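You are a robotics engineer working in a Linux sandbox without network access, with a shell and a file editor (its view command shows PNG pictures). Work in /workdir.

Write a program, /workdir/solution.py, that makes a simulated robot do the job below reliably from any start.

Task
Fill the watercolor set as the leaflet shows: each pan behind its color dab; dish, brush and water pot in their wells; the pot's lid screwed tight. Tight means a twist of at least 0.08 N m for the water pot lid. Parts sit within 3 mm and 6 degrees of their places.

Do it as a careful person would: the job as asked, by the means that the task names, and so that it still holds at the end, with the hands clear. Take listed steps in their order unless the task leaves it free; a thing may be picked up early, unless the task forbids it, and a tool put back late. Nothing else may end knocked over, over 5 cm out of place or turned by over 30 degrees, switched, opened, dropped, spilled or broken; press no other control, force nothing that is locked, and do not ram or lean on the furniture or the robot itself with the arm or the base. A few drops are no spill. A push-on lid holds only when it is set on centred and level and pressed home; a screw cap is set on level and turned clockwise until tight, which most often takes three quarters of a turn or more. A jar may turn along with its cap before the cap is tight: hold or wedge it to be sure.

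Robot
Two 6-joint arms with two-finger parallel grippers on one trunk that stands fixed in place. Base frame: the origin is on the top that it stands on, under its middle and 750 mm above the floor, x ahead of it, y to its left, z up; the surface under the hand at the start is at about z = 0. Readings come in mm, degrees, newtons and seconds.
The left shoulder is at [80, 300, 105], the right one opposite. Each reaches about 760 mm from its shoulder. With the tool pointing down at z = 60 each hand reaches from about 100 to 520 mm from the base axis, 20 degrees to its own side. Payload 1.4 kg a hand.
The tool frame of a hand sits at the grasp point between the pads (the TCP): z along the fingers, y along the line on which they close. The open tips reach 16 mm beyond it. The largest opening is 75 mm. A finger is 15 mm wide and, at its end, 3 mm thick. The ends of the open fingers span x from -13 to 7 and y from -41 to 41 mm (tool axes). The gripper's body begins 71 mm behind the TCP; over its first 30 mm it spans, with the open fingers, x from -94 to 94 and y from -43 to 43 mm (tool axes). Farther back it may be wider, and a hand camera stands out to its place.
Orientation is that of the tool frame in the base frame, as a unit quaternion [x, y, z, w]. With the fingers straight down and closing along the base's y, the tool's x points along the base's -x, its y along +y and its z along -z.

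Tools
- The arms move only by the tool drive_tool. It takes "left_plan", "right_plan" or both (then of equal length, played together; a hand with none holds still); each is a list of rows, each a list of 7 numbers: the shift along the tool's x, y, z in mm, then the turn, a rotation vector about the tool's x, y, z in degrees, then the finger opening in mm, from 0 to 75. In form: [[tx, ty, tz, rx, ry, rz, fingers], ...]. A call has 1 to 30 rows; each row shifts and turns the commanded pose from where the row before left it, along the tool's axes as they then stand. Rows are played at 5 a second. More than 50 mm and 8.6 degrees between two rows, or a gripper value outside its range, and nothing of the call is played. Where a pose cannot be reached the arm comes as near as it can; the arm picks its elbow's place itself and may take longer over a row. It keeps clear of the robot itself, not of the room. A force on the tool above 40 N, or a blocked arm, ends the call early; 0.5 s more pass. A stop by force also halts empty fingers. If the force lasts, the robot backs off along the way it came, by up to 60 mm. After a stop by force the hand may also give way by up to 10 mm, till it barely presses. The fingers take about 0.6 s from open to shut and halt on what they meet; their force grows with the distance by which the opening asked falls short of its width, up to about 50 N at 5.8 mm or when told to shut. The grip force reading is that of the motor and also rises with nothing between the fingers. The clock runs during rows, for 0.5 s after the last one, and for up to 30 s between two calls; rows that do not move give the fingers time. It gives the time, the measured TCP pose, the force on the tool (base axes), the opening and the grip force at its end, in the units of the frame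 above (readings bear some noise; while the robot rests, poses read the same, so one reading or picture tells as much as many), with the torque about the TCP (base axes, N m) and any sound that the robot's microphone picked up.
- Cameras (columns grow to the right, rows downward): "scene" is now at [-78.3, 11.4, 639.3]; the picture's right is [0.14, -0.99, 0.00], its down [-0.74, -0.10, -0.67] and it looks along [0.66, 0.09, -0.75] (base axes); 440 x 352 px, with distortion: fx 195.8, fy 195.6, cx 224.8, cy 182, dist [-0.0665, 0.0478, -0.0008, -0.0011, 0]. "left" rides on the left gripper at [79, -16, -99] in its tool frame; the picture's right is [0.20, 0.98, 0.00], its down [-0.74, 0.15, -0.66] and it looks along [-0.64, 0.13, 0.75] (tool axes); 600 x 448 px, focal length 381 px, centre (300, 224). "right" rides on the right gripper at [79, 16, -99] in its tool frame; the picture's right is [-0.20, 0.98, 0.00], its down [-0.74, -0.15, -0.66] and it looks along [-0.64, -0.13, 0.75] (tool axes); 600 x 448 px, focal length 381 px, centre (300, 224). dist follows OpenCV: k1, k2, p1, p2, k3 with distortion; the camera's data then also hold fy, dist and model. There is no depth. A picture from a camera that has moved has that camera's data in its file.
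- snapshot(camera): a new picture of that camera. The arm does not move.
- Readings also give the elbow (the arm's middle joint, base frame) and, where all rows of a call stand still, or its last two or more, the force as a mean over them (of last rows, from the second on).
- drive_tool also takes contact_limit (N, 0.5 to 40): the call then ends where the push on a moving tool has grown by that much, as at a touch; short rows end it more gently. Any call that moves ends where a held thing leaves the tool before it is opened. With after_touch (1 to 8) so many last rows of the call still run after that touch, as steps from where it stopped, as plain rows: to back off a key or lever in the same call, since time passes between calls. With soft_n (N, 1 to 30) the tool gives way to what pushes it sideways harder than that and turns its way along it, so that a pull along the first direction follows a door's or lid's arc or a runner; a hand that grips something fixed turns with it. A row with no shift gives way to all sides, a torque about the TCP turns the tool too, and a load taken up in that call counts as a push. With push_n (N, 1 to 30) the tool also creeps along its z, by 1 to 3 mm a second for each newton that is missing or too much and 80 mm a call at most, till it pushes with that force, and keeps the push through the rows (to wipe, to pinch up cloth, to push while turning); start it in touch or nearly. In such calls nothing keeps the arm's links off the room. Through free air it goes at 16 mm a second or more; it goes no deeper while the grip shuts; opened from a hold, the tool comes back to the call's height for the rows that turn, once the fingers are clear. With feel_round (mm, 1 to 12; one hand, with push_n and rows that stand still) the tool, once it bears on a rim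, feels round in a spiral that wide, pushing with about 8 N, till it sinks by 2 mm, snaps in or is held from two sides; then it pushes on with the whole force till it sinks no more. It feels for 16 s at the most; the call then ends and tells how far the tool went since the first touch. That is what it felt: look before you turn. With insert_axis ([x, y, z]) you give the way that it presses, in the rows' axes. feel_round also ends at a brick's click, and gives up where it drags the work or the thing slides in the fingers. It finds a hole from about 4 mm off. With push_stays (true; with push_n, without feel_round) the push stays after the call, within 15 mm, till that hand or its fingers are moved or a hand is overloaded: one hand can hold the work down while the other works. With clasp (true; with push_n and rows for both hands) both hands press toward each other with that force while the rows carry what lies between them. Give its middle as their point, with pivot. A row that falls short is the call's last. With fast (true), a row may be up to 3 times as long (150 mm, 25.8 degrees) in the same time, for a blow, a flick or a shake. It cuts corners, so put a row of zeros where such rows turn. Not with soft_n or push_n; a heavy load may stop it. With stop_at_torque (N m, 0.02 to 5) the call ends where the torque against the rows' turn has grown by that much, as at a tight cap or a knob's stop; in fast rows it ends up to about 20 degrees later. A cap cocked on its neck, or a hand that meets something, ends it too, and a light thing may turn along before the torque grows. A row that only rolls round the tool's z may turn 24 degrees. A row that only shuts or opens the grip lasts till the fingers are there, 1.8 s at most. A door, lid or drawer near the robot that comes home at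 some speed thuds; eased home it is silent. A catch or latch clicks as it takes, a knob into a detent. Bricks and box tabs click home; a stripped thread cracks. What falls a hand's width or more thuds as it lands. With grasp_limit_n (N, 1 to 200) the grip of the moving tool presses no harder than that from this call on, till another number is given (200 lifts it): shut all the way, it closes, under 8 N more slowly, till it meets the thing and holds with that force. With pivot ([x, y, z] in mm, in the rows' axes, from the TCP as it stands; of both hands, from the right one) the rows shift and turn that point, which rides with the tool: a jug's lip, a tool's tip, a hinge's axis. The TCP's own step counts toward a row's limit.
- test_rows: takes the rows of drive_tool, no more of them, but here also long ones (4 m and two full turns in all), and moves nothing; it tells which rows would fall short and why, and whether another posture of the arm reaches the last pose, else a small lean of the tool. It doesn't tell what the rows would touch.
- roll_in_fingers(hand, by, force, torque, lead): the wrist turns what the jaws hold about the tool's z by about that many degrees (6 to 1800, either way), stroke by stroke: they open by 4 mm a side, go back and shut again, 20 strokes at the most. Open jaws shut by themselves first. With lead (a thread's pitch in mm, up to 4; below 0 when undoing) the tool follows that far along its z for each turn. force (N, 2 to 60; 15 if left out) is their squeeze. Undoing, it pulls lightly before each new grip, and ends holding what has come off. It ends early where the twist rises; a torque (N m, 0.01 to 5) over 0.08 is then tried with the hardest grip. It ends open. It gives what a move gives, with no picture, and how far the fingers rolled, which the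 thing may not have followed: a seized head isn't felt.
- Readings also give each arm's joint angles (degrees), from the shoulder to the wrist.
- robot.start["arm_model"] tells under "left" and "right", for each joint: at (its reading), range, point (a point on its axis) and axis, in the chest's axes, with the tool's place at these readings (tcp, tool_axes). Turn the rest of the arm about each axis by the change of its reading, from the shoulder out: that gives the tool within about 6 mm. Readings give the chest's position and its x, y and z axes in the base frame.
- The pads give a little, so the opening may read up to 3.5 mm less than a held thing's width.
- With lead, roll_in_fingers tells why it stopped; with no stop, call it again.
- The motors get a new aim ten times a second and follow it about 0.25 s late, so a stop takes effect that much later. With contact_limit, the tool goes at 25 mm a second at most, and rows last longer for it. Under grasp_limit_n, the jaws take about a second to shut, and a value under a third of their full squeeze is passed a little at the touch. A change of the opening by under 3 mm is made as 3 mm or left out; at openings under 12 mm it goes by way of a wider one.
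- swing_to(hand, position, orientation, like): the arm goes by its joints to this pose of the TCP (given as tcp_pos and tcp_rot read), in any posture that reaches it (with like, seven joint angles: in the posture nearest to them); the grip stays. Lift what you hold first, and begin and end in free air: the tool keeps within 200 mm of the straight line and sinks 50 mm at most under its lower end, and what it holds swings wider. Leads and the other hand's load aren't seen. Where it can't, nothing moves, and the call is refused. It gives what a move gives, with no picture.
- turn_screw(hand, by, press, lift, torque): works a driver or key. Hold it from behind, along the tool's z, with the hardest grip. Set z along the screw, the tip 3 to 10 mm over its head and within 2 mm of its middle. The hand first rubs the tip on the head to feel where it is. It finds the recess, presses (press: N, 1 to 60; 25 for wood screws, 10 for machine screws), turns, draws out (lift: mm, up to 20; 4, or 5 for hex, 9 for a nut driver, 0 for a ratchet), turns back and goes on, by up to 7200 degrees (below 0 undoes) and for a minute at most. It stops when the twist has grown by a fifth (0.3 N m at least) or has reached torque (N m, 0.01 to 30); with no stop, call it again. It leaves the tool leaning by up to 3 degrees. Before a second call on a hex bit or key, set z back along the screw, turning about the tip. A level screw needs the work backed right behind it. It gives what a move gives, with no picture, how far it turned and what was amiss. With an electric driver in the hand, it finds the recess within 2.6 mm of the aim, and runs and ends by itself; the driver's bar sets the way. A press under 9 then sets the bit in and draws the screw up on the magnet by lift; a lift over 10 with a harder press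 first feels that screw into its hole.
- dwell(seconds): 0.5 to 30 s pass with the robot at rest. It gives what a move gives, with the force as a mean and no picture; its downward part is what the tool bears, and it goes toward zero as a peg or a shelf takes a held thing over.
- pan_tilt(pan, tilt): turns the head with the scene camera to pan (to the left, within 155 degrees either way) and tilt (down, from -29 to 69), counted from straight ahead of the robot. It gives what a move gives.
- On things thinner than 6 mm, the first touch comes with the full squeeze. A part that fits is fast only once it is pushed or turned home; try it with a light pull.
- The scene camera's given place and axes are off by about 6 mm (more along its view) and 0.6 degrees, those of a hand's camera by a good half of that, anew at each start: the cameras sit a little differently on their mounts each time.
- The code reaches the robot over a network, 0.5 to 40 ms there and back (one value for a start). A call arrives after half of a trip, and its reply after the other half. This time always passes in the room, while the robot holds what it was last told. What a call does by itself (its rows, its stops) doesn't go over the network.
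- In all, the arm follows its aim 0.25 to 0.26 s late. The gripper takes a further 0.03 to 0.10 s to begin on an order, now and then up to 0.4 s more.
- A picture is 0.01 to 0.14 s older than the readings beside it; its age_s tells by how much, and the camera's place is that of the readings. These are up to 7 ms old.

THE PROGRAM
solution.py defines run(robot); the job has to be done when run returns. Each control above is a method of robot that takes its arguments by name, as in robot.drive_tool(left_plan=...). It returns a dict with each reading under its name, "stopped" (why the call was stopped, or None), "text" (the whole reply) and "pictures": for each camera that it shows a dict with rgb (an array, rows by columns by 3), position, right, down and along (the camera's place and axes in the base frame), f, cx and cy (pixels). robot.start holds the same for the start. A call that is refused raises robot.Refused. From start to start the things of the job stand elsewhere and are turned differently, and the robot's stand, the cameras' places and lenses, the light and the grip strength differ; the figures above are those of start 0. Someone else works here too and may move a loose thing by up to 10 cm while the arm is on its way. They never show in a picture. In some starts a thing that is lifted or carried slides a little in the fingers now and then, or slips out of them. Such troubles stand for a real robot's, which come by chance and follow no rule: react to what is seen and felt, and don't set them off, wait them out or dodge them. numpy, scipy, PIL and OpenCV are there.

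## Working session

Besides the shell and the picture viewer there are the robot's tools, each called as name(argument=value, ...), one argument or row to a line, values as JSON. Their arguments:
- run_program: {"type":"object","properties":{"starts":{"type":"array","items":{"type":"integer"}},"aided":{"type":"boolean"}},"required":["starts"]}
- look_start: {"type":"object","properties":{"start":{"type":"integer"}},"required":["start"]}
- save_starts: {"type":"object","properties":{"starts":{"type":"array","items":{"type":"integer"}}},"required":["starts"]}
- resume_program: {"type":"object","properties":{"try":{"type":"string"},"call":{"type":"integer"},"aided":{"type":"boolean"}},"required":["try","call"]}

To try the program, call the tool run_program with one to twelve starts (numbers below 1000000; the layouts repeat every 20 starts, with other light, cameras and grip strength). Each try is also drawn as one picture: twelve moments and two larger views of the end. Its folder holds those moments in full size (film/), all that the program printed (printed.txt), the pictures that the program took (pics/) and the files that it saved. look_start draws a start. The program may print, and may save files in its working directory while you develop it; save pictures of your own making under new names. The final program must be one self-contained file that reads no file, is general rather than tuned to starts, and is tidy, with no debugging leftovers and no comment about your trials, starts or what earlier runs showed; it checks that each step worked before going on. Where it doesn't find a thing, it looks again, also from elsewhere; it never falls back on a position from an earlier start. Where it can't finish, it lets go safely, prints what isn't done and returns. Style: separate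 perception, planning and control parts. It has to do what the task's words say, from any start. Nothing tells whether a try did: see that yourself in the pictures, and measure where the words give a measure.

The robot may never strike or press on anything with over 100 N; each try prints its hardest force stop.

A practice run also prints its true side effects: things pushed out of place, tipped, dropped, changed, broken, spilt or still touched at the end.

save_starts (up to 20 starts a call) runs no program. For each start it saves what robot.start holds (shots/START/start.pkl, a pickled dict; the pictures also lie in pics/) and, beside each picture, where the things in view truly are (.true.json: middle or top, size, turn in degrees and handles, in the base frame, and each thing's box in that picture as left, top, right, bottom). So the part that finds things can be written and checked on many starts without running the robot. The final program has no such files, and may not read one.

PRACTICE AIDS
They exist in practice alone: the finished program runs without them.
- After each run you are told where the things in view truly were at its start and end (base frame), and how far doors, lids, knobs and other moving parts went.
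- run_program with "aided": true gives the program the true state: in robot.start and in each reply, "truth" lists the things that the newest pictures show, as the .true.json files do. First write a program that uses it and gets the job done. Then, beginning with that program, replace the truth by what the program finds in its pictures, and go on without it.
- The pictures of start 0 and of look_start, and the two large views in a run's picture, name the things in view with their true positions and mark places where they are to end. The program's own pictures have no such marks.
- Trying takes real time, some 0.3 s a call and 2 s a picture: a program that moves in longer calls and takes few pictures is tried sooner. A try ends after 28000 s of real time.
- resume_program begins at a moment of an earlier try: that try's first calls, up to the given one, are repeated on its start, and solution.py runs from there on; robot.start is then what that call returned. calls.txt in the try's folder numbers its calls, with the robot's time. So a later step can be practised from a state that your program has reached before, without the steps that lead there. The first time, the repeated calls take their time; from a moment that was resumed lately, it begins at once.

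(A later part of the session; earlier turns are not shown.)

```bash
cd /workdir; cat src/p2*.py src/p3*.py
```

```text
# ======================================================================================
# Perception: where the hands truly are
# ======================================================================================

class Chain:
    """The nominal kinematics of one arm in the base frame: a yaw joint, three pitch joints, a
    sideways wrist joint and a roll joint."""

    def __init__(self, model, chest):
        used = [i for i, (low, high) in enumerate(model["range"]) if high > low]
        self.used = used
        self.home, self.limits = np.array(model["at"])[used], np.array(model["range"])[used]
        self.points, self.axes = np.array(model["point"])[used] + chest, unit(np.array(model["axis"])[used])
        tool_axes = Rotation.from_matrix(np.array(model["tool_axes"]).T).as_matrix()
        self.tool = pose(np.array(model["tcp"]) + chest, tool_axes)
        self.foot = self.points[0]

        self.straight = np.r_[0, self.home[1:4], 90, 0]
        tool, points, axes = self.forward(self.straight)
        wrist = points[5] + axes[5] * ((points[4] - points[5]) @ axes[5])
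        self.wrist_in_tool = place_points(inverse(tool), wrist)
        planar = [complex(p[0] - self.foot[0], p[2]) for p in (*points[1:4], wrist)]
        self.shoulder, self.links = planar[0], np.diff(planar)
        self.signs = np.sign([axes[0][2], axes[4] @ np.cross(tool[:3, 2], Y_AXIS), axes[5] @ tool[:3, 2]])

    def forward(self, joints):
        """The tool's pose, and a point on and the direction of each joint's axis."""
        moved, points, axes = np.eye(4), [], []
        for point, axis, angle in zip(self.points, self.axes, joints - self.home):
            points.append(place_points(moved, point))
            axes.append(moved[:3, :3] @ axis)
            rotation = turn(axis * angle)
            moved = moved @ pose(point - rotation @ point, rotation)
        return moved @ self.tool, np.array(points), np.array(axes)

    def solve(self, tools):
        """Joint angles for a stack of tool poses, and by how many degrees each keeps within reach."""
        wrist = tools[..., :3, :3] @ self.wrist_in_tool + tools[..., :3, 3]
        heading = np.arctan2(wrist[..., 1] - self.foot[1], wrist[..., 0] - self.foot[0])
        ahead = np.stack([np.cos(heading), np.sin(heading), 0 * heading], axis=-1)
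        aside = np.cross(UP, ahead)
        fingers = tools[..., :3, 2]
        last = np.angle((fingers * ahead).sum(-1) + 1j * fingers[..., 2])
        sideways = np.arcsin(np.clip((fingers * aside).sum(-1), -1, 1))
        level = unit(np.cross(aside, fingers))
        roll = np.arctan2(-(level * tools[..., :3, 1]).sum(-1), (level * tools[..., :3, 0]).sum(-1))

        radius = ((wrist - self.foot) * ahead).sum(-1)
        upper, fore, short = np.abs(self.links)
        span = radius + 1j * wrist[..., 2] - short * np.exp(1j * last) - self.shoulder
        length = np.clip(np.abs(span), 1.0, upper + fore - 0.01)
        first = np.angle(span) + np.arccos(np.clip((upper**2 + length**2 - fore**2) / (2 * upper * length), -1, 1))
        second = np.angle(span - upper * np.exp(1j * first))
        pitches = np.angle(self.links * np.exp(-1j * np.stack([first, second, last], axis=-1)))
        turns = np.stack([heading, sideways, roll], axis=-1) * self.signs
        joints = self.straight + np.degrees(np.concatenate(
            [turns[..., :1], np.diff(pitches, axis=-1, prepend=0), turns[..., 1:]], axis=-1))
        room = np.minimum(joints - self.limits[:, 0], self.limits[:, 1] - joints).min(axis=-1)
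        return joints, np.minimum.reduce([room, (upper + fore - np.abs(span) - 4) / 2, (radius - 110) / 4])


class Calibration:
    """A Kalman filter for the errors between an arm's readings and its hand's true pose."""
    BASE, OFFSET, SAG, TOOL, WANDER = slice(0, 6), slice(6, 12), slice(12, 18), slice(18, 24), slice(24, 30)
    WANDER_SPREAD = spread([0.5] * 3, [0.1] * 3)
    JITTER = spread([0] * 24, [0.15] * 3, [0.05] * 3)
    LINK_MASSES = (1.5, 1.0, 0.5, 0.4, 0.7)

    def __init__(self, chain, base):
        self.chain, self.base = chain, base
        self.state = np.zeros(30)
        self.state[self.SAG] = (0, 0.06, 0.22, 0.3, 0.6, 0)
        self.covariance = spread([14, 14, 4, 1, 1, 1.5], [0.5, 0.7, 1.2, 2.5, 1.5, 2.5],
                                 [0.01, 0.04, 0.2, 0.3, 0.5, 0.01], [0.7] * 3, [0.15] * 3, [0.5] * 3, [0.1] * 3)

    def _loads(self, tool, points, axes):
        """The torque of gravity about each joint, in N m."""
        middles = [(points[1] + points[2]) / 2, (points[2] + points[3]) / 2, points[4], points[5],
                   place_points(tool, (-30, 0, -110))]
        loads = np.zeros(6)
        for link, (middle, mass) in enumerate(zip(middles, self.LINK_MASSES), start=2):
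            loads[:link] += (axes[:link] * np.cross(middle - points[:link], (0, 0, -0.00981 * mass))).sum(axis=1)
        return loads

    def _foot_frame(self):
        foot = pose(self.chain.foot)
        return nudged(self.base @ foot, self.state[self.BASE]) @ inverse(foot)

    def _model(self, reading):
        joints = self.chain.solve(reading)[0]
        nominal, points, axes = self.chain.forward(joints)
        loads = self._loads(nominal, points, axes)
        bent, points, axes = self.chain.forward(joints + self.state[self.OFFSET] + self.state[self.SAG] * loads)
        base = self._foot_frame()
        tool = base @ bent @ inverse(nominal) @ reading @ nudged(np.eye(4), self.state[self.TOOL])
        return nudged(tool, self.state[self.WANDER]), place_points(base, points), axes @ base[:3, :3].T, loads

    def true_pose(self, reading):
        return self._model(reading)[0]

    def reading_for(self, tool):
        """What the arm reads when its tool truly has this pose."""
        reading = inverse(self._foot_frame()) @ tool
        for _ in range(4):
            reading = reading @ inverse(self.true_pose(reading)) @ tool
        return reading

    def rough_reading(self, near):
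        """Frames (left, right) for which left @ tool @ right is about the reading for poses like near."""
        twist = twist_between(inverse(self.base) @ near, self.reading_for(near))
        return shifted(inverse(self.base), twist[:3]), pose(rotation=turn(twist[3:] @ near[:3, :3]))

    def _rates(self, reading):
        """How a twist of the hand about the set frame's origin follows from a change of the state."""
        tool, points, axes, loads = self._model(reading)

        def rigid(origin, directions):
            return np.block([[directions, np.radians(np.cross(origin, directions.T)).T],
                             [np.zeros((3, 3)), directions]])

        joints = np.vstack([np.radians(np.cross(points, axes)).T, axes.T])
        return np.hstack([rigid(points[0], np.eye(3)), joints, joints * loads,
                          rigid(tool[:3, 3], tool[:3, :3]), rigid(tool[:3, 3], np.eye(3))])

    def doubt(self, reading):
        """Covariance of the hand's pose, as a twist about the set frame's origin."""
        rates = self._rates(reading)
        return rates @ (self.covariance + self.JITTER) @ rates.T

    def moved(self, distance):
        """Lets the small errors that the model does not explain drift with the way travelled."""
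        keep = np.ones(30)
        keep[self.WANDER] = np.exp(-distance / 80)
        self.state *= keep
        self.covariance *= np.outer(keep, keep)
        self.covariance[self.WANDER, self.WANDER] += (1 - keep[-1] ** 2) * self.WANDER_SPREAD

    def learn(self, reading, found, information):
        """Takes in the tool pose that an edge fit found, beginning at the predicted pose and its doubt."""
        def miss():
            return twist_between(np.eye(4), found @ inverse(self.true_pose(reading)))

        before, pull = self.state, np.linalg.solve(self.doubt(reading), miss())
        for _ in range(3):
            rates = self._rates(reading)
            gain = self.covariance @ rates.T @ np.linalg.inv(np.eye(6) + information @ self.doubt(reading))
            self.state = before + gain @ (information @ (miss() + rates @ (self.state - before)) + pull)
        self.covariance -= gain @ information @ rates @ self.covariance
        self.covariance = (self.covariance + self.covariance.T) / 2


# ======================================================================================
# Perception: the holder, the board and the fingers as landmarks
# ======================================================================================

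def holder_edges():
    pieces = [rectangle_edges((0, 0), HOLDER_HALF, HOLDER_TOP, -WOODIER, 9),
              rectangle_edges(BRUSH_WELL, BRUSH_WELL_HALF, HOLDER_TOP, WOODIER, 8),
              rectangle_edges(POT_WELL, POT_WELL_HALF, HOLDER_TOP, WOODIER, 5),
              ring_edges(DISH_WELL, DISH_WELL_RADIUS, HOLDER_TOP, WOODIER, 30)]
    for x, y in PAN_WELLS:
        pieces.append(rectangle_edges((x, y), PAN_WELL_HALF, HOLDER_TOP, WOODIER, 8, corner=3))
        pieces.append(rectangle_edges((x + DAB_OFFSET, y), DAB_HALF, HOLDER_TOP, ANY_CHANGE, 9, corner=3.2))
    return Edges.join(pieces)


LANDMARKS = Edges.join([holder_edges(),
                        rectangle_edges(BOARD_MIDDLE, BOARD_HALF - BOARD_RIM, BOARD_TOP + 0.3, WOODIER, 9)])
HOLDER_SOLID = Solid(box_corners(HOLDER_HALF, 0, HOLDER_TOP), -0.5)


def find_holder(data):
    """The set frame in the base frame as the head camera shows it, or None: wood amid the board's green."""
    cell, xs, ys = 4, np.arange(-60.0, 760, 4), np.arange(-720.0, 720, 4)
    ground = np.stack([*np.meshgrid(xs, ys, indexing="ij"), np.full((len(xs), len(ys)), HOLDER_TOP - 5)], axis=-1)
    local = (ground - data["position"]) @ np.array([data["right"], data["down"], data["along"]]).T
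    lens = np.array([[data["f"], 0, data["cx"]], [0, data.get("fy", data["f"]), data["cy"]], [0, 0, 1]])
    pixels = cv2.projectPoints(local.reshape(-1, 3), np.zeros(3), np.zeros(3), lens, data.get("dist"))[0]
    pixels = np.where(local[..., 2:] > 100, pixels.reshape(*ground.shape[:2], 2), -1).astype(np.float32)
    red, green, blue = np.log(cv2.remap(data["rgb"], pixels, None, cv2.INTER_LINEAR) + 8.0).transpose(2, 0, 1)
    wood = np.clip((red - blue - 0.2) / 0.2, 0, 1) * np.clip((red - green - 0.05) / 0.1, 0, 1)
    cloth = np.clip((green - red + 0.06) / 0.06, 0, 1) * (green > 3.3) * (green < 5.1)

    best = (0.0, None)
    window = np.stack(np.meshgrid(*[np.arange(-50, 51) * cell] * 2, indexing="ij"), axis=-1)
    for yaw in range(-30, 31, 3):
        beyond = np.abs(window @ turn((0, 0, yaw))[:2, :2]) - HOLDER_HALF
        inside, around = beyond.max(axis=-1) < 0, (beyond.max(axis=-1) > 8) & (beyond.max(axis=-1) < 36)
        score = (cv2.filter2D(wood - cloth, -1, inside / inside.sum(), borderType=cv2.BORDER_CONSTANT)
                 .clip(0) * cv2.filter2D(cloth - wood, -1, around / around.sum(), borderType=cv2.BORDER_CONSTANT))
        i, j = np.unravel_index(score.argmax(), score.shape)
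        if score[i, j] > best[0]:
            best = (score[i, j], flat_pose(xs[i], ys[j], 0, yaw))
    return best[1] if best[0] > 0.3 else None


def finger_edges(gap, eye):
    counts, spans = (10, 12, 2, 4, 16), ((0.25, 0.92), (0.08, 0.95), (0.35, 0.65), (0.25, 0.85), (0.04, 0.6))
    outwards = ((0, 1, 0), (0, 1, 0), (0, 0, 1), (0, -1, 0), (0, -1, 0))
    pieces = []
    for side in (1, -1):
        outline = (FINGER_OUTLINE + (0, gap / 2, 0)) * (1, side, 1)
        shown = 5 if gap / 2 - side * eye[1] > 6 else 3
        pieces += [line_edges(outline[i], outline[i + 1], np.multiply(outwards[i], (1, side, 1)), BRIGHTER,
                              counts[i], spans[i]) for i in range(shown)]
    return Edges.join(pieces)


def find_mount(shots, nominal):
    """The camera's pose in the frame of the fingers, from pairs of picture data and finger opening."""
    views = [(Picture(data, nominal), lambda eye, gap=gap: finger_edges(gap, eye)) for data, gap in shots]
    shifts = np.array(list(itertools.product(np.arange(-9, 9.1, 1.5), repeat=3)))
    scores = 0
    for picture, model in views:
        edges = model(picture.eye)
        pixels = picture.project(edges.points[:, None] + shifts)
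        scores = scores + picture.match(pixels, picture.trace(edges)[1], edges.change)
    fit = fit_edges(views, pose(shifts[scores.argmax()]), spread([3] * 3, [0.25] * 3), expected=np.eye(4))
    return inverse(fit.pose) @ nominal


def locate(picture, doubt, solids):
    """Fits the landmarks to a picture whose camera pose is this doubtful; the fit's pose is the set's."""
    landmarks = LANDMARKS.select(in_sight(LANDMARKS.points, picture.eye, solids))
    views = [(picture, lambda eye: landmarks)]
    edges = landmarks.select(picture.shows(landmarks.points))
    if len(edges.points) < 15:
        return Fit(np.eye(4), np.zeros((6, 6)), 0.0, 0.0, 0)
    middle = picture.on_plane(picture.project(edges.points).mean(axis=0), HOLDER_TOP)
    twists = np.random.default_rng(0).multivariate_normal(np.zeros(6), doubt, 40)
    guesses = [nudged(np.eye(4), twist) for twist in twists]
    shifts = np.array([picture.project(place_points(guess, middle)) - picture.project(middle) for guess in guesses])
    radius = min(3 * shifts.std(axis=0).max(), 110)
    fits = [fit_edges(views, np.eye(4), doubt, (10, 6, 3, 2))]
    if radius > 12 and (fits[0].support < 0.8 or radius > 30):
        few, starts = edges.select(slice(None, None, 1 + len(edges.points) // 150)), []
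        for guess, shift in list(zip(guesses, shifts))[:int(radius / 2)]:
            guess = picture.swing(place_points(guess, middle), -shift) @ guess
            shift, score = picture.best_shift(few.placed(guess), radius, 4)
            starts.append((score, picture.swing(middle, shift) @ guess))
        starts.sort(key=lambda start: -start[0])
        fits += [fit_edges(views, start, doubt, (14, 12, 10, 6, 3, 2), np.eye(4)) for _, start in starts[:8]]
    return max(fits, key=lambda fit: fit.support)
```

```bash
cd /workdir; cat src/p4*.py
```

```text
# ======================================================================================
# Perception: the parts
# ======================================================================================

def turned_around(rotations, step, span=360):
    """Each of these rotations, followed by turns about the vertical."""
    return [turn((0, 0, yaw)) @ rotation for rotation in rotations for yaw in range(0, span, step)]


class Shape:
    """A part's form in its own frame, whose origin is the middle of its underside."""
    name = ""
    half, height, rounding = (0.0, 0.0), 0.0, 0.0  # an upright box whose upright edges are rounded
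    symmetry = 1                                   # how many turns about z leave the part as it is
    axis = None                                    # the axis about which a turn doesn't show, if any
    grip_height, grip_force = 0.0, 20.0            # where and how hard the fingertips take it
    patch, tint_share = 40, 0.4                    # a patch this wide shows at least this share of its tint

    def __init__(self):
        self.round = self.rounding > 0
        self.corners = (cylinder_corners(self.rounding, 0, self.height) if self.round
                        else box_corners(self.half, 0, self.height))
        self.middle = UP * self.height / 2
        self.turns = [flat_pose(0, 0, 0, 360 * k / self.symmetry) for k in range(self.symmetry)]
        self.upright = [np.eye(3)] if self.round else turned_around([np.eye(3)], 15, 360 // self.symmetry)
        self.unusual = turned_around([turn((0, tilt, 0)) for tilt in (20, 38)], 45) if self.round else []

    def edges(self, eye):
        raise NotImplementedError

    def tinted(self, tone):
        """Which of these colors (logarithms of their ratio to the board's) the part may have."""
        raise NotImplementedError

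    def guesses(self, cells):
        """Lists of (place, rotation) to try for a patch of tinted cells: the usual poses first."""
        return [[(cells.mean(axis=0), rotation) for rotation in group] for group in (self.upright, self.unusual)]

    def rest_height(self, rotation, middles):
        """How high the part's middle lies over each of these places when the part touches the ground."""
        points = np.vstack([(self.corners - self.middle) * (share, share, 1) for share in (1, 0.7, 0.35)]) @ rotation.T
        x, y = (np.asarray(middles)[..., None, k] + points[:, k] for k in (0, 1))
        return np.max(ground_height(x, y) - points[:, 2], axis=-1)

    def nearest_turn(self, frame, other):
        """Of the poses that look like frame, the one that is turned least against other."""
        return max((frame @ step for step in self.turns), key=lambda option: np.sum(option[:3, :3] * other[:3, :3]))

    def apart(self, first, second):
        """Distance and angle between two poses, as far as they can be told apart."""
        distance = np.linalg.norm(place_points(first, self.middle) - place_points(second, self.middle))
        if self.axis is None:
            return distance, apart(self.nearest_turn(first, second), second)[1]
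        return distance, angle_between(first[:3, self.axis], second[:3, self.axis])

    def at(self, middle, rotation):
        return pose(middle - rotation @ self.middle, rotation)

    def resting_on_ray(self, picture, pixel, rotation):
        """The nearest pose with this rotation that touches the ground and has its middle at this pixel."""
        middles = picture.on_plane(pixel, np.arange(65.0, 0, -1)[:, None])
        heights = self.rest_height(rotation, middles)
        first = np.argmax(heights >= middles[:, 2])
        return self.at(picture.on_plane(pixel, min(heights[first], middles[first, 2] + 1)), rotation)


def whitish(tone):
    return (tone.min(axis=-1) > 0.25) & (np.abs(tone[..., 0] - tone[..., 2] - 0.12) < 0.25)


class Pan(Shape):
    name, half, height, symmetry, grip_height = "pan", (16.0, 11.0), 14.0, 2, 9.5
    patch, tint_share = 36, 0.1
    RIM, PAINT = rectangle_edges((0, 0), half, 13.5, -WHITER, 3), rectangle_edges((0, 0), (14.7, 9.7), 13.85, WHITER, 3)

    def __init__(self):
        super().__init__()
        self.unusual = (turned_around([turn((22, 0, 0)), turn((0, 22, 0))], 15)
                        + turned_around([turn((90, 0, 0)), turn((0, 90, 0))], 15, 180))

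    def edges(self, eye):
        outline = box_silhouette(self.half, 0.3, 13.5, eye, ANY_CHANGE, 4)
        if unit(eye - UP * self.height)[2] < 0.2:
            return outline
        grazed = (eye[2] - self.height) / (eye @ eye) < 1 / 300  # the far rim is then too thin to be seen
        rims = [rim.select(rim.outward @ unit(eye) > (-0.35 if grazed else -1)) for rim in (self.RIM, self.PAINT)]
        return Edges.join([outline.select((outline.points[:, 2] < 13) | grazed), *rims])

    def tinted(self, tone):
        return whitish(tone)


class Dish(Shape):
    name, half, height, rounding, symmetry, grip_height = "dish", (26.0, 26.0), 15.0, 26.0, 24, 9.0
    axis = 2
    INSIDE = ring_edges((0, 0), 22.9, 14.3, BRIGHTER, 20)

    def edges(self, eye):
        return Edges.join([cylinder_silhouette(25.95, 0.8, 14.2, eye, ANY_CHANGE, 44), self.INSIDE])

    def tinted(self, tone):
        return whitish(tone)


class Lid(Shape):
    name, half, height, rounding, symmetry, grip_height = "lid", (16.5, 16.5), 12.0, 16.5, 24, 5.0
    axis, grip_force = 2, 35.0
    patch, tint_share = 26, 0.5
    TOP = ring_edges((0, 0), 16.15, 11.0, -BRIGHTER, 30)

    def edges(self, eye):
        outline = cylinder_silhouette(16.35, 0.4, 11.3, eye, ANY_CHANGE, 44)
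        return Edges.join([outline, self.TOP.select((self.TOP.outward @ unit(eye) > 0.3) & (eye[2] > 30))])

    def tinted(self, tone):
        return (tone[..., 1] < -0.2) & (tone[..., 0] - tone[..., 1] > 0.05) & (np.ptp(tone, axis=-1) < 0.35)


class Pot(Shape):
    name, half, height, symmetry, grip_height = "water pot", (18.0, 18.0), 41.0, 4, 21.0
    SHOULDER, NECK_RADIUS = 31.0, 12.4
    BODY, NECK = Solid(box_corners(half, 0, SHOULDER), -0.5), Solid(cylinder_corners(NECK_RADIUS, SHOULDER, 41), 0.5)
    MOUTH = Edges.join([ring_edges((0, 0), 9.4, 40.2, BRIGHTER, 22), ring_edges((0, 0), 12.4, 40.2, ANY_CHANGE, 16)])

    def __init__(self):
        super().__init__()
        self.unusual = turned_around([turn((0, tilt, 0)) for tilt in (25, 65, 90, 115)], 15)

    def edges(self, eye):
        body = box_silhouette(self.half, 0, self.SHOULDER, eye, ANY_CHANGE, 3)
        neck = cylinder_silhouette(self.NECK_RADIUS, self.SHOULDER, self.height, eye, ANY_CHANGE, 16)
        neck = self.MOUTH if unit(eye - UP * self.height)[2] > 0.25 else neck.select(neck.points[:, 2] > self.SHOULDER)
        return Edges.join([body.select(in_sight(body.points, eye, [self.NECK])),
                           neck.select(in_sight(neck.points, eye, [self.BODY]))])

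    def tinted(self, tone):
        return (tone[..., 1] - tone[..., 0] > 0.08) & (np.abs(tone[..., 2] - tone[..., 1] - 0.18) < 0.11)


class Brush(Shape):
    """Lies along its x axis, with the hairs toward +x."""
    name, half, height, grip_height = "brush", (70.0, 4.0), 8.0, 3.5
    axis, tint_share = 0, 0.13
    FROM_SHAFT = pose((0, 0, 4), turn((0, 90, 0)))

    def guesses(self, cells):
        along = np.r_[cv2.fitLine(cells[:, :2].astype(np.float32), cv2.DIST_HUBER, 0, 0.1, 0.01)[:2, 0], 0]
        yaw = np.degrees(np.arctan2(along[1], along[0]))
        rotations = [turn((0, 0, yaw + extra)) for extra in (-3, 0, 3, 177, 180, 183)]
        return [[(cells.mean(axis=0) + rotation[:, 0] * offset, rotation)
                 for rotation in rotations for offset in (-20, 0, 20, 40, 60)]]

    def edges(self, eye):
        eye = place_points(inverse(self.FROM_SHAFT), eye)
        pieces = [cone_sides((3.8, 3.8), (-70, 30), eye, YELLOWER, 24),
                  cone_sides((3.9, 3.4), (30, 52), eye, ANY_CHANGE, 4),
                  cone_sides((3.1, 0.5), (58, 70), eye, ANY_CHANGE, 3)]
        for z, radius, change in ((-69.7, 3.8, -YELLOWER), (30, 4.0, BRIGHTER), (52.1, 3.4, -WHITER)):
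            ring = ring_edges((0, 0), radius, z, change, 16)
            facing = ring.outward @ unit(eye * (1, 1, 0)) * (-1 if eye[2] < z < 0 else 1)
            pieces.append(ring._replace(outward=np.tile(UP, (16, 1))).select(facing > 0.6))
        return Edges.join(pieces).placed(self.FROM_SHAFT)

    def unrolled(self, frame):
        """The same pose of the shaft, with the frame's y axis level."""
        aside = unit(np.cross(UP, frame[:3, 0]))
        return self.at(place_points(frame, self.middle), np.c_[frame[:3, 0], aside, np.cross(frame[:3, 0], aside)])

    def tinted(self, tone):
        return (tone[..., 2] - tone[..., 0] > 0.17) & (tone[..., 2] - tone[..., 1] > 0.2) & (tone[..., 1] < 0.35)


PAN, DISH, BRUSH, POT, LID = Pan(), Dish(), Brush(), Pot(), Lid()


class Ground:
    """A picture laid onto the work area, cell by cell, with its colors measured against the board's."""
    CELL, LEVEL, RANGE = 2.0, 20.0, 320.0
    POINTS = np.stack(np.meshgrid(np.arange(-220, 165, CELL), np.arange(-560, 560, CELL), [LEVEL], indexing="ij"),
                      axis=-1)[:, :, 0]

    def __init__(self, picture, board_color):
        self.picture = picture
        points = self.POINTS.reshape(-1, 3)
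        shown = np.linalg.norm(points - picture.eye, axis=1) < self.RANGE
        shown[shown] = picture.shows(points[shown])
        self.shown = shown.reshape(self.POINTS.shape[:2])
        picture.blockers.append(HOLDER_SOLID)
        self.pixels = picture.project(self.POINTS)
        colors = sample(picture.rgb, self.pixels)
        behind = picture.on_plane(self.pixels, BOARD_TOP)[..., :2] - BOARD_MIDDLE
        beyond = (np.abs(behind) - BOARD_HALF).max(axis=-1)
        on_mat = self.shown & (beyond < -10) & ((np.abs(self.POINTS[..., :2]) - HOLDER_HALF).max(axis=-1) > 25)
        self.board_color = np.median(colors[on_mat], axis=0) if on_mat.sum() > 500 else board_color
        self.tones = self.tone(colors)
        brightness = cv2.GaussianBlur(self.tones.mean(axis=-1), (0, 0), 0.8)
        rough = cv2.morphologyEx(brightness, cv2.MORPH_GRADIENT, np.ones((3, 3))) > 0.1
        rough &= (beyond > 16) & (cv2.erode(self.shown.astype(np.uint8), np.ones((7, 7))) > 0)
        rough = (cv2.dilate(rough.astype(np.uint8), np.ones((7, 7))) > 0) & (behind[..., 0] < BOARD_HALF[0])
        self.notable = (beyond < -3) | rough

    def tone(self, colors):
        return np.log((colors + 10) / (self.board_color + 10)).astype(np.float32)

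    def covered_by(self, corners, margin):
        """The cells that a convex body hides."""
        feet = (self.picture.on_plane(self.picture.project(corners), self.LEVEL) - self.POINTS[0, 0]) / self.CELL
        hull = cv2.convexHull(feet[:, 1::-1].round().clip(-2000, 2000).astype(np.int32))
        mask = cv2.fillConvexPoly(np.zeros(self.shown.shape, np.uint8), hull, 1)
        return cv2.polylines(mask, [hull], True, 1, int(2 * margin / self.CELL) + 1) > 0

    def hide(self, corners):
        """Takes a known body out of the search, along with what lies behind it."""
        self.shown &= ~self.covered_by(corners, 2)
        self.picture.blockers.append(Solid(corners, 0.5))

    def search(self, shape):
        """Yields the poses of the parts of this shape that the picture shows."""
        tinted = shape.tinted(self.tones) & (self.notable | (shape not in (PAN, DISH)))
        for _ in range(24 if shape is PAN else 6):
            tinted &= self.shown
            share = cv2.blur(tinted.astype(np.float32), (int(shape.patch / self.CELL),) * 2)
            if share.max() < shape.tint_share:
                return
            peak = self.POINTS[np.unravel_index(share.argmax(), share.shape)]
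            near = np.linalg.norm(self.POINTS - peak, axis=-1) < 0.75 * shape.patch
            found = self._identify(shape, self.POINTS[near & tinted])
            if found is None:
                tinted &= ~near
            else:
                yield found
                self.hide(place_points(found, shape.corners))

    def _identify(self, shape, cells):
        picture = self.picture
        radius = 0.35 * shape.patch * picture.focal / np.linalg.norm(cells[0] - picture.eye)
        rival = 0.0  # an unusual pose has to fit clearly better than the usual ones did
        for group in shape.guesses(cells):
            ranked = []
            for place, rotation in group:
                guess = shape.resting_on_ray(picture, picture.project(place), rotation)
                edges = shape.edges(place_points(inverse(guess), picture.eye)).placed(guess)
                shift, score = picture.best_shift(edges, radius, 2.5)
                ranked.append((score / np.sqrt(len(edges.points)), picture.project(place) + shift, rotation))
            ranked.sort(key=lambda guess: -guess[0])
            fits = [fit_resting(picture, shape, shape.resting_on_ray(picture, *guess[1:])) for guess in ranked[:4]]
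            good = [fit for fit in fits if self.bears_out(shape, fit) and fit.support > rival]
            if good:
                return max(good, key=lambda fit: (fit.support - 0.5) * fit.count).pose
            rival = 0.1 + max([fit.support for fit in fits], default=0)
        return None

    def bears_out(self, shape, fit, least_share=0.7):
        """Whether a fit is well supported, shows enough of the part and has the part's tint."""
        eye = place_points(inverse(fit.pose), self.picture.eye)
        care = 0.0 if fit.pose[2, 2] > 0.99 else 0.1
        if (fit.support < 0.7 + care or fit.weakest < 0.38 + care
                or fit.count < (least_share + care) * len(shape.edges(eye).points)):
            return False
        if shape is PAN and np.abs(fit.pose[2, :3]).max() < 0.99 and unit(eye)[2] < 0.4:
            return False
        return self.has_tint(shape, fit.pose)

    def has_tint(self, shape, frame):
        covered = self.covered_by(place_points(frame, shape.corners), 0) & self.shown
        return shape.tinted(self.tones[covered]).sum() > 0.5 * shape.tint_share * covered.sum()

    def paint(self, frame, half):
        """The tone of a flat patch that lies in this frame's xy plane, or None if it is hidden."""
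        grid = np.array(list(itertools.product(*[np.linspace(-h, h, 6) for h in half], [0.0])))
        facing = unit(self.picture.eye - frame[:3, 3]) @ frame[:3, 2] > 0.3
        color = self.picture.color_at(place_points(frame, grid)) if facing else None
        return None if color is None else self.tone(color)


def fit_part(picture, shape, guess, deviations, reaches=(8, 4, 2)):
    """Fits a shape whose middle may be shifted and turned by so much from where the guess has it."""
    def model(eye):
        edges = shape.edges(eye + shape.middle)
        return edges._replace(points=edges.points - shape.middle)

    fit = fit_edges([(picture, model)], guess @ pose(shape.middle), deviations, reaches)
    return fit._replace(pose=fit.pose @ pose(-shape.middle))


def fit_resting(picture, shape, guess):
    """Fits a shape freely, then prefers the pose that lies flat on the ground if it fits as well."""
    free = fit_part(picture, shape, guess, spread([6, 6, 4], [7, 7, 10]), (10, 8, 4, 2))
    if shape is BRUSH:
        free = free._replace(pose=BRUSH.unrolled(free.pose))
    lowest = np.abs(free.pose[2, :3]).argmax()
    lean = np.cross(free.pose[:3, lowest] * np.sign(free.pose[2, lowest]), UP)
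    if np.linalg.norm(lean) > 0.2:
        return free
    level = turn(unit(lean) * np.degrees(np.arcsin(np.linalg.norm(lean)))) @ free.pose[:3, :3]
    middle = place_points(free.pose, shape.middle)
    start = shape.resting_on_ray(picture, picture.project(middle), level)
    if abs(place_points(start, shape.middle)[2] - middle[2]) > 9:
        return free
    flat = fit_part(picture, shape, start, spread([4, 4, 0.6], [0.3, 0.3, 6]), (4, 2))
    return flat if flat.support > free.support - 0.08 else free
```

```bash
cd /workdir; cat src/p5*.py
```

```text
# ======================================================================================
# Perception: what lies where
# ======================================================================================

class Tone:
    """A color that is averaged over pictures; close and steep views count most."""

    def __init__(self):
        self.total, self.weight = np.zeros(3), 0.0

    def add(self, ground, frame, half):
        tone = ground.paint(frame, half)
        if tone is not None:
            view = (ground.picture.eye - frame[:3, 3]) / 200
            weight = (view @ frame[:3, 2] / (view @ view)) ** 4
            self.total, self.weight = self.total + weight * tone, self.weight + weight

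    def differs_from(self, other):
        if not (self.weight and other.weight):
            return 1.0
        first, second = (np.exp(0.7 * tone.total / tone.weight) for tone in (self, other))
        change = first / first.mean() - second / second.mean()
        return float(np.hypot(np.linalg.norm(change), 0.7 * np.log(first.mean() / second.mean())))


@dataclass(eq=False)
class Part:
    shape: Shape
    pose: np.ndarray
    range: float = np.inf  # from how far a picture has confirmed the pose
    paint: Tone = field(default_factory=Tone)

    @property
    def confirmed(self):
        return self.range < np.inf

    @property
    def middle(self):
        return place_points(self.pose, self.shape.middle)

    @property
    def corners(self):
        return place_points(self.pose, self.shape.corners)


@dataclass(eq=False)
class Seat:
    """Where a part belongs, and how deep it sinks in there."""
    name: str
    shape: Shape
    goal: np.ndarray
    depth: float
    travel: float = 0.0  # how much of the depth it has to be screwed down
    dab: Tone = field(default_factory=Tone)

    @property
    def landing(self):
        return shifted(self.goal, UP * self.travel)

    def holds(self, frame):
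        distance, angle = self.shape.apart(frame, self.goal)
        return distance < 2.3 and angle < 4.0


def make_seats():
    """The seats in the leaflet's order."""
    def well(name, shape, middle, depth, yaw=0):
        return Seat(name, shape, flat_pose(*middle, HOLDER_TOP - depth, yaw), depth)

    seats = [well(f"pan {k % 6 + 1} of the {('back', 'front')[k // 6]} row", PAN, middle, PAN_WELL_DEPTH)
             for k, middle in enumerate(PAN_WELLS)]
    seats += [well("dish", DISH, DISH_WELL, DISH_WELL_DEPTH), well("brush", BRUSH, BRUSH_WELL, BRUSH_WELL_DEPTH, -90),
              well("water pot", POT, POT_WELL, POT_WELL_DEPTH)]
    return seats + [Seat("lid", LID, shifted(seats[-1].goal, UP * (POT.height - LID_DEPTH)), LID_DEPTH, LID_TRAVEL)]


class Scene:
    """The parts that lie about or sit in their seats, as last seen."""
    SURE_RANGE = 270  # a part that is in full view this near is either recognized or gone

    def __init__(self):
        self.seats = make_seats()
        self.parts = []
        self.carried = []
        self.lost = []  # places where a part was last known to be

    def all_of(self, shape):
        return [part for part in self.parts + self.carried if part.shape is shape]

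    def is_missing(self, shape):
        return len(self.all_of(shape)) < sum(seat.shape is shape for seat in self.seats)

    def forget(self, part):
        self.parts.remove(part)
        self.lost.append(part.middle)

    def take(self, part):
        self.parts.remove(part)
        self.carried.append(part)

    def put(self, part, expected):
        self.carried.remove(part)
        self.parts.append(part)
        part.pose, part.range = expected, np.inf

    def part_for(self, seat):
        """The part that belongs in this seat, or None if it hasn't been found."""
        parts = self.all_of(seat.shape)
        if seat.shape is not PAN or not parts:
            return min(parts, key=lambda part: np.linalg.norm(part.middle), default=None)
        seats = [other for other in self.seats if other.shape is PAN]
        costs = np.array([[other.dab.differs_from(part.paint) ** 2 for part in parts] for other in seats])
        return {seats[i]: parts[j] for i, j in zip(*linear_sum_assignment(costs))}.get(seat)

    def is_filled(self, seat):
        part = self.part_for(seat)
        return part is not None and part.confirmed and seat.holds(part.pose)

    def solids(self, margin):
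        return [HOLDER_SOLID] + [Solid(part.corners, margin) for part in self.parts]

    def observe(self, ground):
        """Brings the known parts up to date with a picture, and takes in those that are new in it."""
        eye, confirmed = ground.picture.eye, list(self.carried)
        for part in sorted(self.parts, key=lambda part: np.linalg.norm(part.middle - eye)):
            if self._check(ground, part):
                confirmed.append(part)
            if part in self.parts:
                ground.hide(part.corners)
        for shape in (POT, DISH, LID, PAN, BRUSH):
            for found in ground.search(shape):
                part = Part(shape, found)
                self._read_paint(ground, part)
                unseen = [other for other in self.all_of(shape) if other not in confirmed]
                if unseen and not self.is_missing(shape):  # the one most like it may have been moved here
                    min(unseen, key=lambda other: other.paint.differs_from(part.paint)).range = np.inf
                self.parts.append(part)
                confirmed.append(part)
        for seat in self.seats:
            if seat.shape is PAN:
                seat.dab.add(ground, shifted(seat.goal, (DAB_OFFSET, 0, seat.depth)), np.multiply(DAB_HALF, 0.6))

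    def _check(self, ground, part):
        """Measures a known part anew if the picture shows it well; forgets it if it is gone."""
        picture, shape = ground.picture, part.shape
        distance = np.linalg.norm(part.middle - picture.eye)
        points = shape.edges(place_points(inverse(part.pose), picture.eye)).placed(part.pose).points
        points = points[points[:, 2] > ground_height(*part.middle[:2]) - 1]
        share = picture.shows(points).mean() if len(points) and distance < Ground.RANGE else 0
        if share < 0.6:
            return False
        found = self._seated(ground, shape, part.pose)
        if found is None:
            fit = fit_resting(picture, shape, part.pose)
            if not ground.bears_out(shape, fit, 0.5):
                plain_view = share > 0.75 and distance < min(self.SURE_RANGE, part.range + 80)
                if plain_view and not (fit.support > 0.55 and ground.has_tint(shape, fit.pose)):
                    self.forget(part)
                return False
            found = fit.pose
        if distance < part.range + 30:
            part.pose, part.range = found, distance
        self._read_paint(ground, part)
        return True

    def _seated(self, ground, shape, frame):
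        """The goal of the seat near this pose if the picture shows the part in it, else None."""
        for seat in self.seats:
            if seat.shape is shape and shape.apart(frame, seat.goal)[0] < 12:
                goal = shape.nearest_turn(seat.goal, frame)
                fit = fit_part(ground.picture, shape, goal, spread([1.5] * 3, [2.5] * 3), (6, 3, 2))
                if fit.support > 0.7 and fit.count > 20 and ground.has_tint(shape, goal) and seat.holds(fit.pose):
                    return goal
        return None

    @staticmethod
    def _read_paint(ground, part):
        if part.shape is PAN:
            part.paint.add(ground, part.pose @ pose(UP * PAN.height), (11, 6.5))
```

```bash
cd /workdir; cat src/p6*.py
```

```text
# ======================================================================================
# Planning
# ======================================================================================

class Block(NamedTuple):
    """An obstacle: a box about a frame's origin whose upright edges may be rounded."""
    frame: np.ndarray
    half: tuple
    rounding: float = 0.0

    @staticmethod
    def upright(middle, half, top):
        return Block(pose((*middle, 0)), (*half, top))

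    @staticmethod
    def around(part):
        shape = part.shape
        return Block(part.pose @ pose(shape.middle), (*shape.half, shape.height / 2), shape.rounding)

    def distances(self, points):
        beyond = np.abs((points - self.frame[:3, 3]) @ self.frame[:3, :3]) - self.half
        x, y, z = beyond[..., 0] + self.rounding, beyond[..., 1] + self.rounding, beyond[..., 2]
        level = np.hypot(x.clip(0), y.clip(0)) + np.minimum(np.maximum(x, y), 0) - self.rounding
        return np.hypot(level.clip(0), z.clip(0)) + np.minimum(np.maximum(level, z), 0)


FLOOR = [Block(pose((0, 0, -100)), (2000, 2000, 100)), Block.upright(BOARD_MIDDLE, BOARD_HALF, BOARD_TOP),
         Block.upright((0, 0), HOLDER_HALF, HOLDER_TOP), Block.upright((0, 0), HOLDER_HALF + 8, BOARD_TOP + 9)]
RESTS = [Block.upright((REST_MIDDLE[0], side * (REST_HALF[1] - 4)), (REST_HALF[0], 4), REST_TOP) for side in (1, -1)]
LEAFLET = Block(pose((LEAFLET_FOOT, 0, 0), turn((0, LEAFLET_LEAN, 0))) @ pose((100, 0, 0)), (100, 2000, 300))
TIP = np.array([-0.5, 0.0, 14.5])  # where the fingertips press on a part, in the tool frame


def hand_points(gap):
    """Points on the outside of a hand with this opening, in the tool frame."""
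    depths, *columns = np.array(FINGER_SECTIONS[::-1]).T
    points = []
    for z in (16, 11, 5, -3, -12, -30, -50):
        far, inner, outer = (np.interp(z, depths, column) for column in columns)
        xs = np.linspace(far, FINGER_NEAR_X, int((FINGER_NEAR_X - far) / (6 if z > 0 else 14)) + 2)
        points += itertools.product(xs, np.outer((1, -1), gap / 2 + np.array([inner, outer])).ravel(), [z])
    points += itertools.product(np.linspace(-94, 94, 7), (-43, -15, 15, 43), [-71])
    points += itertools.product((-125, 100), (-45, 0, 45), (-130, -200))
    return np.array(points, float)


def load_points(shape, held):
    """Points on the outside of a part that has this pose in the tool frame."""
    shares = np.linspace(0, 1, 7 if shape is BRUSH else 2, endpoint=False)
    return place_points(held, np.vstack([shape.middle + (shape.corners - shape.middle) * (1 - share, 1, 1)
                                         for share in shares]))


def clearance(tools, points, blocks):
    """For each of a stack of tool poses, how far these points of the tool frame keep from the blocks."""
    result = np.full(len(tools), 60.0)
    span = np.linalg.norm(points, axis=1).max()
    for block in blocks:
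        near = np.flatnonzero(block.distances(tools[:, :3, 3]) < (span if block is LEAFLET else 150))
        for some in np.array_split(near, 1 + len(near) // 2000):
            placed = points @ tools[some, :3, :3].transpose(0, 2, 1) + tools[some, None, :3, 3]
            result[some] = np.minimum(result[some], block.distances(placed).min(axis=1))
    return result


class Grips(NamedTuple):
    """Ways to hold a shape, by closing axis and by pitch about that axis."""
    tools: np.ndarray  # the tool's poses in the part's frame
    widths: list

    @staticmethod
    def of(shape):
        axes = [(np.eye(3), 2 * shape.half[1])]
        if shape is BRUSH:
            axes.append((turn((0, 0, 180)), 2 * shape.half[1]))
        if shape is PAN:
            axes += [(turn((0, 0, 90)), 2 * shape.half[0]), (turn((90, 0, 0)), shape.height)]
        tools = [[pose(UP * (shape.height / 2 if axis[2, 1] > 0.5 else shape.grip_height), axis @ pointing_down(0, pitch))
                  @ pose(-TIP) for pitch in range(0, 360, 10)] for axis, _ in axes]
        return Grips(np.array(tools), [width for _, width in axes])


class Move(NamedTuple):
    """One pick and place: the part's poses before and after, and the tool's pose in its frame."""
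    arm: "Arm"
    start: np.ndarray
    grip: np.ndarray
    width: float
    target: np.ndarray
    rest: np.ndarray  # where the part comes to rest at a stopover; None if the target is its seat


class Planner:
    HOVER, PICK_SLACK, RELEASE_SLACK = 38.0, 13.0, 5.0
    STOPOVER_COST = 3.0

    def __init__(self, scene, arms):
        self.scene, self.arms = scene, arms

    def obstacles(self, arm, ignore=()):
        """What the hand has to keep clear of, besides the floor."""
        blocks = [Block.around(part) for part in self.scene.parts if part not in ignore] + RESTS + [LEAFLET]
        for other in self.arms:
            blocks.append(Block.upright(other.foot[:2], (40, 105), 22))
            if other is not arm:
                blocks.append(Block(other.parking @ pose((0, 0, -120)), (130, 70, 150)))
        return blocks

    def _costs(self, arm, tools, gap, others, blocks, steepest=50):
        """How awkward each tool pose is for this arm; others are shifts (set and tool axes) to be reached too."""
        shape, tools = tools.shape[:-2], tools.reshape(-1, 4, 4)
        tilts = np.degrees(np.arccos(np.clip(-tools[:, 2, 2], -1, 1)))
        open_ = np.flatnonzero(tilts <= steepest + 1)
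        room = np.min([arm.room(shifted(tools[open_], outer) @ inner) for outer, inner in others], axis=0)
        open_, room = open_[room > 2], room[room > 2]
        points = hand_points(gap)
        beside, below = clearance(tools[open_], points, blocks), clearance(tools[open_], points, FLOOR)
        cost = (tilts[open_] / 28) ** 2 + 2 * (1 - room / 14).clip(0) ** 2 + 3 * (1 - beside / 7).clip(0) ** 2
        costs = np.full(len(tools), np.inf)
        costs[open_] = np.where((beside > 0.4) & (below > -3.5), cost + 0.4 * (2.5 - below).clip(0), np.inf)
        return costs.reshape(shape)

    def _grip_costs(self, part, frames, seat=None):
        """Costs by frame, arm, closing axis and pitch of holding the part there, and its best turn for each."""
        grips, turns = Grips.of(part.shape), np.array(part.shape.turns)
        others = [(0, np.eye(4)), (UP * (seat.depth - seat.travel + 18 if seat else 25), np.eye(4)), (0, pose(-UP * self.HOVER))]
        if seat and seat.shape is LID:
            others += [(0, pose(rotation=turn((0, 0, angle)))) for angle in (-30, 30, 60)]
        slack, steepest = (self.RELEASE_SLACK, 0 if seat.shape is LID else 30) if seat else (self.PICK_SLACK, 50)
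        costs = np.array([[self._costs(arm, (frames[:, None] @ turns)[:, :, None] @ tools, width + slack, others,
                                       self.obstacles(arm, [part]), steepest)
                           for tools, width in zip(*grips)] for arm in self.arms]).transpose(2, 0, 1, 4, 3)
        return costs.min(axis=-1), costs.argmin(axis=-1)

    def _stopovers(self, part):
        """Poses in which the part may be set down on free parts of the board."""
        shape, rotations = part.shape, turned_around([np.eye(3)], 15, 360 // part.shape.symmetry)
        if part.pose[2, 2] < 0.7 and not shape.round:
            lying = [turn((0, 90, 0))] + ([turn((90, 0, 0))] if shape is PAN else [])
            rotations += turned_around(lying, 15)
        spots = np.array(list(itertools.product((-65, -15, 35, 85), (-300, -240, -190, 190, 240, 300), [20])), float)
        blocks = [Block.around(other) for other in self.scene.parts if other is not part] + FLOOR[2:]
        free = np.min([block.distances(spots) for block in blocks], axis=0) > np.hypot(*shape.half) + 14
        return np.array([shape.at(np.r_[spot[:2], shape.rest_height(rotation, spot)], rotation)
                         for spot in spots[free] for rotation in rotations]).reshape(-1, 4, 4)

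    def move(self, part, seat, busy):
        """The first move of the cheapest way to bring a part to its seat, or None. busy is the arm in use."""
        grips, turns = Grips.of(part.shape), part.shape.turns
        (pick,), (pick_turns,) = self._grip_costs(part, part.pose[None])
        (place,), (place_turns,) = self._grip_costs(part, seat.landing[None], seat)
        pick = pick + np.array([0.0 if arm is busy else 0.3 for arm in self.arms])[:, None, None]
        onward = place
        stops = self._stopovers(part) if (pick + place).min() > self.STOPOVER_COST + 1 else []
        if len(stops):
            take, stop_turns = self._grip_costs(part, stops)
            slips = (0,) if part.pose[2, 2] > 0.7 else (0, 1, -1, 2, -2)  # set down askew, it rocks onto its face
            leave = np.array([np.roll(take, -slip, axis=-1) + 0.7 * abs(slip) for slip in slips])
            for _ in range(3):
                values = (take + onward).min(axis=(1, 2, 3)) + self.STOPOVER_COST
                by_stop = leave + values[:, None, None, None]
                onward = np.minimum(place, by_stop.min(axis=(0, 1)))
        choice = side, axis, pitch = np.unravel_index((pick + onward).argmin(), pick.shape)
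        if not np.isfinite(pick[choice] + onward[choice]):
            return None
        grip, target, rest = grips.tools[axis, pitch], seat.landing @ turns[place_turns[choice]], None
        if onward[choice] < place[choice]:
            slip, stop = np.unravel_index(by_stop[(..., *choice)].argmin(), by_stop.shape[:2])
            pitch = (pitch + slips[slip]) % grips.tools.shape[1]
            rest = stops[stop] @ turns[stop_turns[stop, side, axis, pitch]]
            target = rest @ grips.tools[axis, pitch] @ inverse(grip)
        return Move(self.arms[side], part.pose @ turns[pick_turns[choice]], grip, grips.widths[axis], target, rest)

    def widest_opening(self, arm, tool, part, width, most):
        """The widest opening, up to most beyond the part's width, at which the fingers keep off the neighbours."""
        for slack in np.arange(most, self.RELEASE_SLACK, -2):
            gap = min(width + slack, FULL_OPENING)
            if clearance(tool[None], hand_points(gap), self.obstacles(arm, [part]))[0] > slack / 4:
                return gap
        return width + self.RELEASE_SLACK

    def route(self, arm, goal, gap):
        """Tool poses from where the hand is to goal, as low as the things in the way allow."""
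        start = arm.tool
        first, last = arm.joints_for(start), arm.joints_for(goal)
        shares = np.linspace(0, 1, 2 + int(max(apart(start, goal)[0] / 20, np.abs(last - first).max() / 7)))[:, None]
        tools = np.array([arm.tool_for(joints) for joints in first + shares * (last - first)])
        tools[0], tools[-1] = start, goal
        line = start[:3, 3] + shares * (goal[:3, 3] - start[:3, 3]) - arm.foot
        radii = np.linalg.norm(line[:, :2], axis=1, keepdims=True)
        line[:, :2] *= np.maximum(min(radii[0, 0], radii[-1, 0], 230) / radii, 1)
        tools[:, :3, 3] = line + arm.foot

        points = hand_points(max(gap, arm.gap))
        if arm.load:
            points = np.vstack([points, load_points(arm.load.shape, arm.held)])
        blocks = [Block.around(part) for part in self.scene.parts] + FLOOR + RESTS
        blocks += [Block.upright(part.middle[:2], (125, 125), part.corners[:, 2].max())  # it may have been moved
                   for part in self.scene.parts if ground_height(*part.middle[:2]) < HOLDER_TOP]
        lifts = np.arange(0, 100, 4.0)
        free = np.array([clearance(shifted(tools, UP * lift), points, blocks) for lift in lifts]) > 7
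        heights = tools[:, 2, 3] + lifts[free.argmax(axis=0)]
        heights = np.max([np.r_[heights[1:], 0], heights, np.r_[0, heights[:-1]]], axis=0)
        tools[:, 2, 3] = np.minimum(np.maximum.accumulate(heights), np.maximum.accumulate(heights[::-1])[::-1])
        for _ in range(12):
            cramped = (arm.room(tools) < 0.5) & (np.linalg.norm(tools[:, :2, 3] - arm.foot[:2], axis=1) > 280)
            tools[cramped, :2, 3] -= 4 * unit(tools[cramped, :2, 3] - arm.foot[:2])
        return [*tools, goal]

    def spot_for_load(self, arm):
        """A pose on the board in which the hand can set down its load as it holds it, or None."""
        frames = (self._stopovers(arm.load)[:, None] @ np.array(arm.load.shape.turns)).reshape(-1, 4, 4)
        tools, others = frames @ inverse(arm.held), [(0, np.eye(4)), (UP * 25, np.eye(4)), (0, pose(-UP * self.HOVER))]
        costs = self._costs(arm, tools, arm.load_width() + self.PICK_SLACK, others, self.obstacles(arm), 60)
        costs += np.abs(arm.joints_for(tools) - arm.joints_for(arm.tool)).max(axis=-1) / 100
        return frames[costs.argmin()] if np.isfinite(costs).any() else None

    def ways_in(self, arm, seat, target):
        """The corners (or edges) with which the load can dip into its seat, the easiest first."""
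        ways = [(0, 1), (0, -1), (1, 0), (-1, 0)] if seat.shape.round else list(itertools.product((1, -1), repeat=2))
        ease = {}
        for signs in ways:
            tools = np.array(self.entry(seat, target, signs)) @ inverse(arm.held)
            room = arm.room(tools).min()
            beside = clearance(tools, hand_points(arm.load_width()), self.obstacles(arm) + FLOOR).min()
            if room > -1 and beside > -5:
                ease[signs] = min(room, 10) / 10 + min(beside, 2) / 4
        return sorted(ease, key=ease.get, reverse=True)

    @staticmethod
    def entry(seat, target, signs):
        """Poses of a part on its way into a close-fitting seat: one corner (or edge) dips in first, slides
        against the wall, and guides the rest in."""
        shape, slack, dip = seat.shape, 2.8, 3.3
        low = np.r_[np.multiply(signs, shape.half), 0]
        runs = np.multiply(shape.half, 1 if shape.round else 2) - (0 if shape.round else slack)
        slopes = np.degrees(np.arctan(3.6 / runs)) * signs
        lean = np.array([-slopes[1], slopes[0], 0])
        toward_wall = np.multiply(signs, -1 if shape is LID else 1)

        def station(push, height, share):
            return target @ pose(low + np.r_[push * toward_wall, height], turn(share * lean)) @ pose(-low)

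        top = seat.depth - seat.travel
        return [station(-slack, top + 5, 1), station(-slack, top - dip, 1), station(4.5, top - dip, 1),
                station(3.5, top - dip - 1.5, 0.4), station(1.5, -0.5, 0), station(0, -1.5, 0)]

    def stroke(self, arm, seat):
        """The widest run of yaws, in clockwise order, through which the hand can turn the seated lid."""
        fitting = []
        for yaw in range(180, -180, -6):
            tools = np.array([self.lid_grip(seat, yaw, height) for height in (0, seat.travel + 4)])
            fitting.append((yaw, arm.room(tools).min() > 3 and abs(arm.joints_for(tools[0])[5]) < 80
                            and clearance(tools, hand_points(FULL_OPENING), [LEAFLET]).min() > 10))
        runs = [[yaw for yaw, _ in run] for fits, run in itertools.groupby(fitting, lambda pair: pair[1]) if fits]
        return max(runs, key=len, default=[])

    @staticmethod
    def lid_grip(seat, yaw, height):
        return pose(seat.goal[:3, 3] + UP * (LID.grip_height + height), pointing_down(yaw)) @ pose(-TIP)


class Lookouts:
    """The poses from which an arm can look at the work area, and the cells that each of them shows."""
    GAP = 30.0
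    CELLS = np.array(list(itertools.product(np.arange(-185, 150, 20), np.arange(-520, 521, 20), [Ground.LEVEL])))
    ON_HOLDER = (np.abs(CELLS[:, :2]) < HOLDER_HALF).all(axis=1)
    LIKELIHOOD = np.where((np.abs(CELLS[:, :2] - BOARD_MIDDLE) < BOARD_HALF).all(axis=1), 1.0, 0.15)

    def __init__(self, arm, planner):
        tools = []
        for x, y, z in itertools.product(range(-140, 141, 35), range(-480, 481, 40), (100, 125)):
            heading = np.degrees(np.arctan2(y - arm.foot[1], x - arm.foot[0]))
            tools += [pose((x, y, z), pointing_down(heading + yaw, pitch))
                      for yaw in (-50, 0, 50) for pitch in ((-20, -8, 5) if z == 100 else (0, 15))]
        tools = np.array(tools)
        tools = tools[arm.room(tools) > 8]
        self.tools = tools[clearance(tools, hand_points(self.GAP), planner.obstacles(arm)) > 30]
        self.arm, self.joints = arm, arm.joints_for(self.tools)

        lens = Picture(arm.lens, arm.mount)
        clear = np.zeros(lens.size[::-1], np.uint8)
        clear[1:lens.BODY_ROW, 1:-1] = 1
        for piece in finger_pieces(self.GAP):
            cv2.fillConvexPoly(clear, cv2.convexHull(lens.project(piece).clip(-999, 1999).astype(np.int32)), 0)
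        margins = cv2.distanceTransform(clear, cv2.DIST_L2, 3)
        local = (self.CELLS - self.tools[:, None, :3, 3]) @ self.tools[:, :3, :3]
        ranges = np.linalg.norm(local - lens.eye, axis=-1)
        self.shows = (sample(margins, lens.project(local).clip(-5, 999))[..., 0] * ranges / lens.focal > 24) & (ranges < 285)
        self.nearness = 200 / ranges

    @classmethod
    def near(cls, place, radius):
        """Weights that fall off with a cell's distance from this place."""
        return np.exp(-(np.linalg.norm(cls.CELLS[:, :2] - place[:2], axis=1) / radius) ** 2)

    def around_holder(self, count):
        """High lookouts that show much of the holder, each in a posture unlike those before."""
        shown = (self.shows @ self.ON_HOLDER.astype(float)) * (self.tools[:, 2, 3] > 110)
        chosen, good = [shown.argmax()], np.flatnonzero(shown > 0.6 * shown.max())
        while len(chosen) < count:
            unlike = np.linalg.norm(self.joints[good, None] - self.joints[chosen], axis=2).min(axis=1)
            chosen.append(good[(unlike * shown[good]).argmax()])
        return chosen

    def worths(self, weights, tried):
        """How much weight each lookout shows, less for a far view, a long way and one like those tried."""
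        ways = np.abs(self.joints - self.arm.joints_for(self.arm.tool)).max(axis=1)
        fresh = np.linalg.norm(self.tools[:, None, :3, 3] - self.tools[tried, :3, 3], axis=2).min(axis=1, initial=99) > 60
        return (self.shows * self.nearness) @ weights * fresh / (1 + ways / 200)
```

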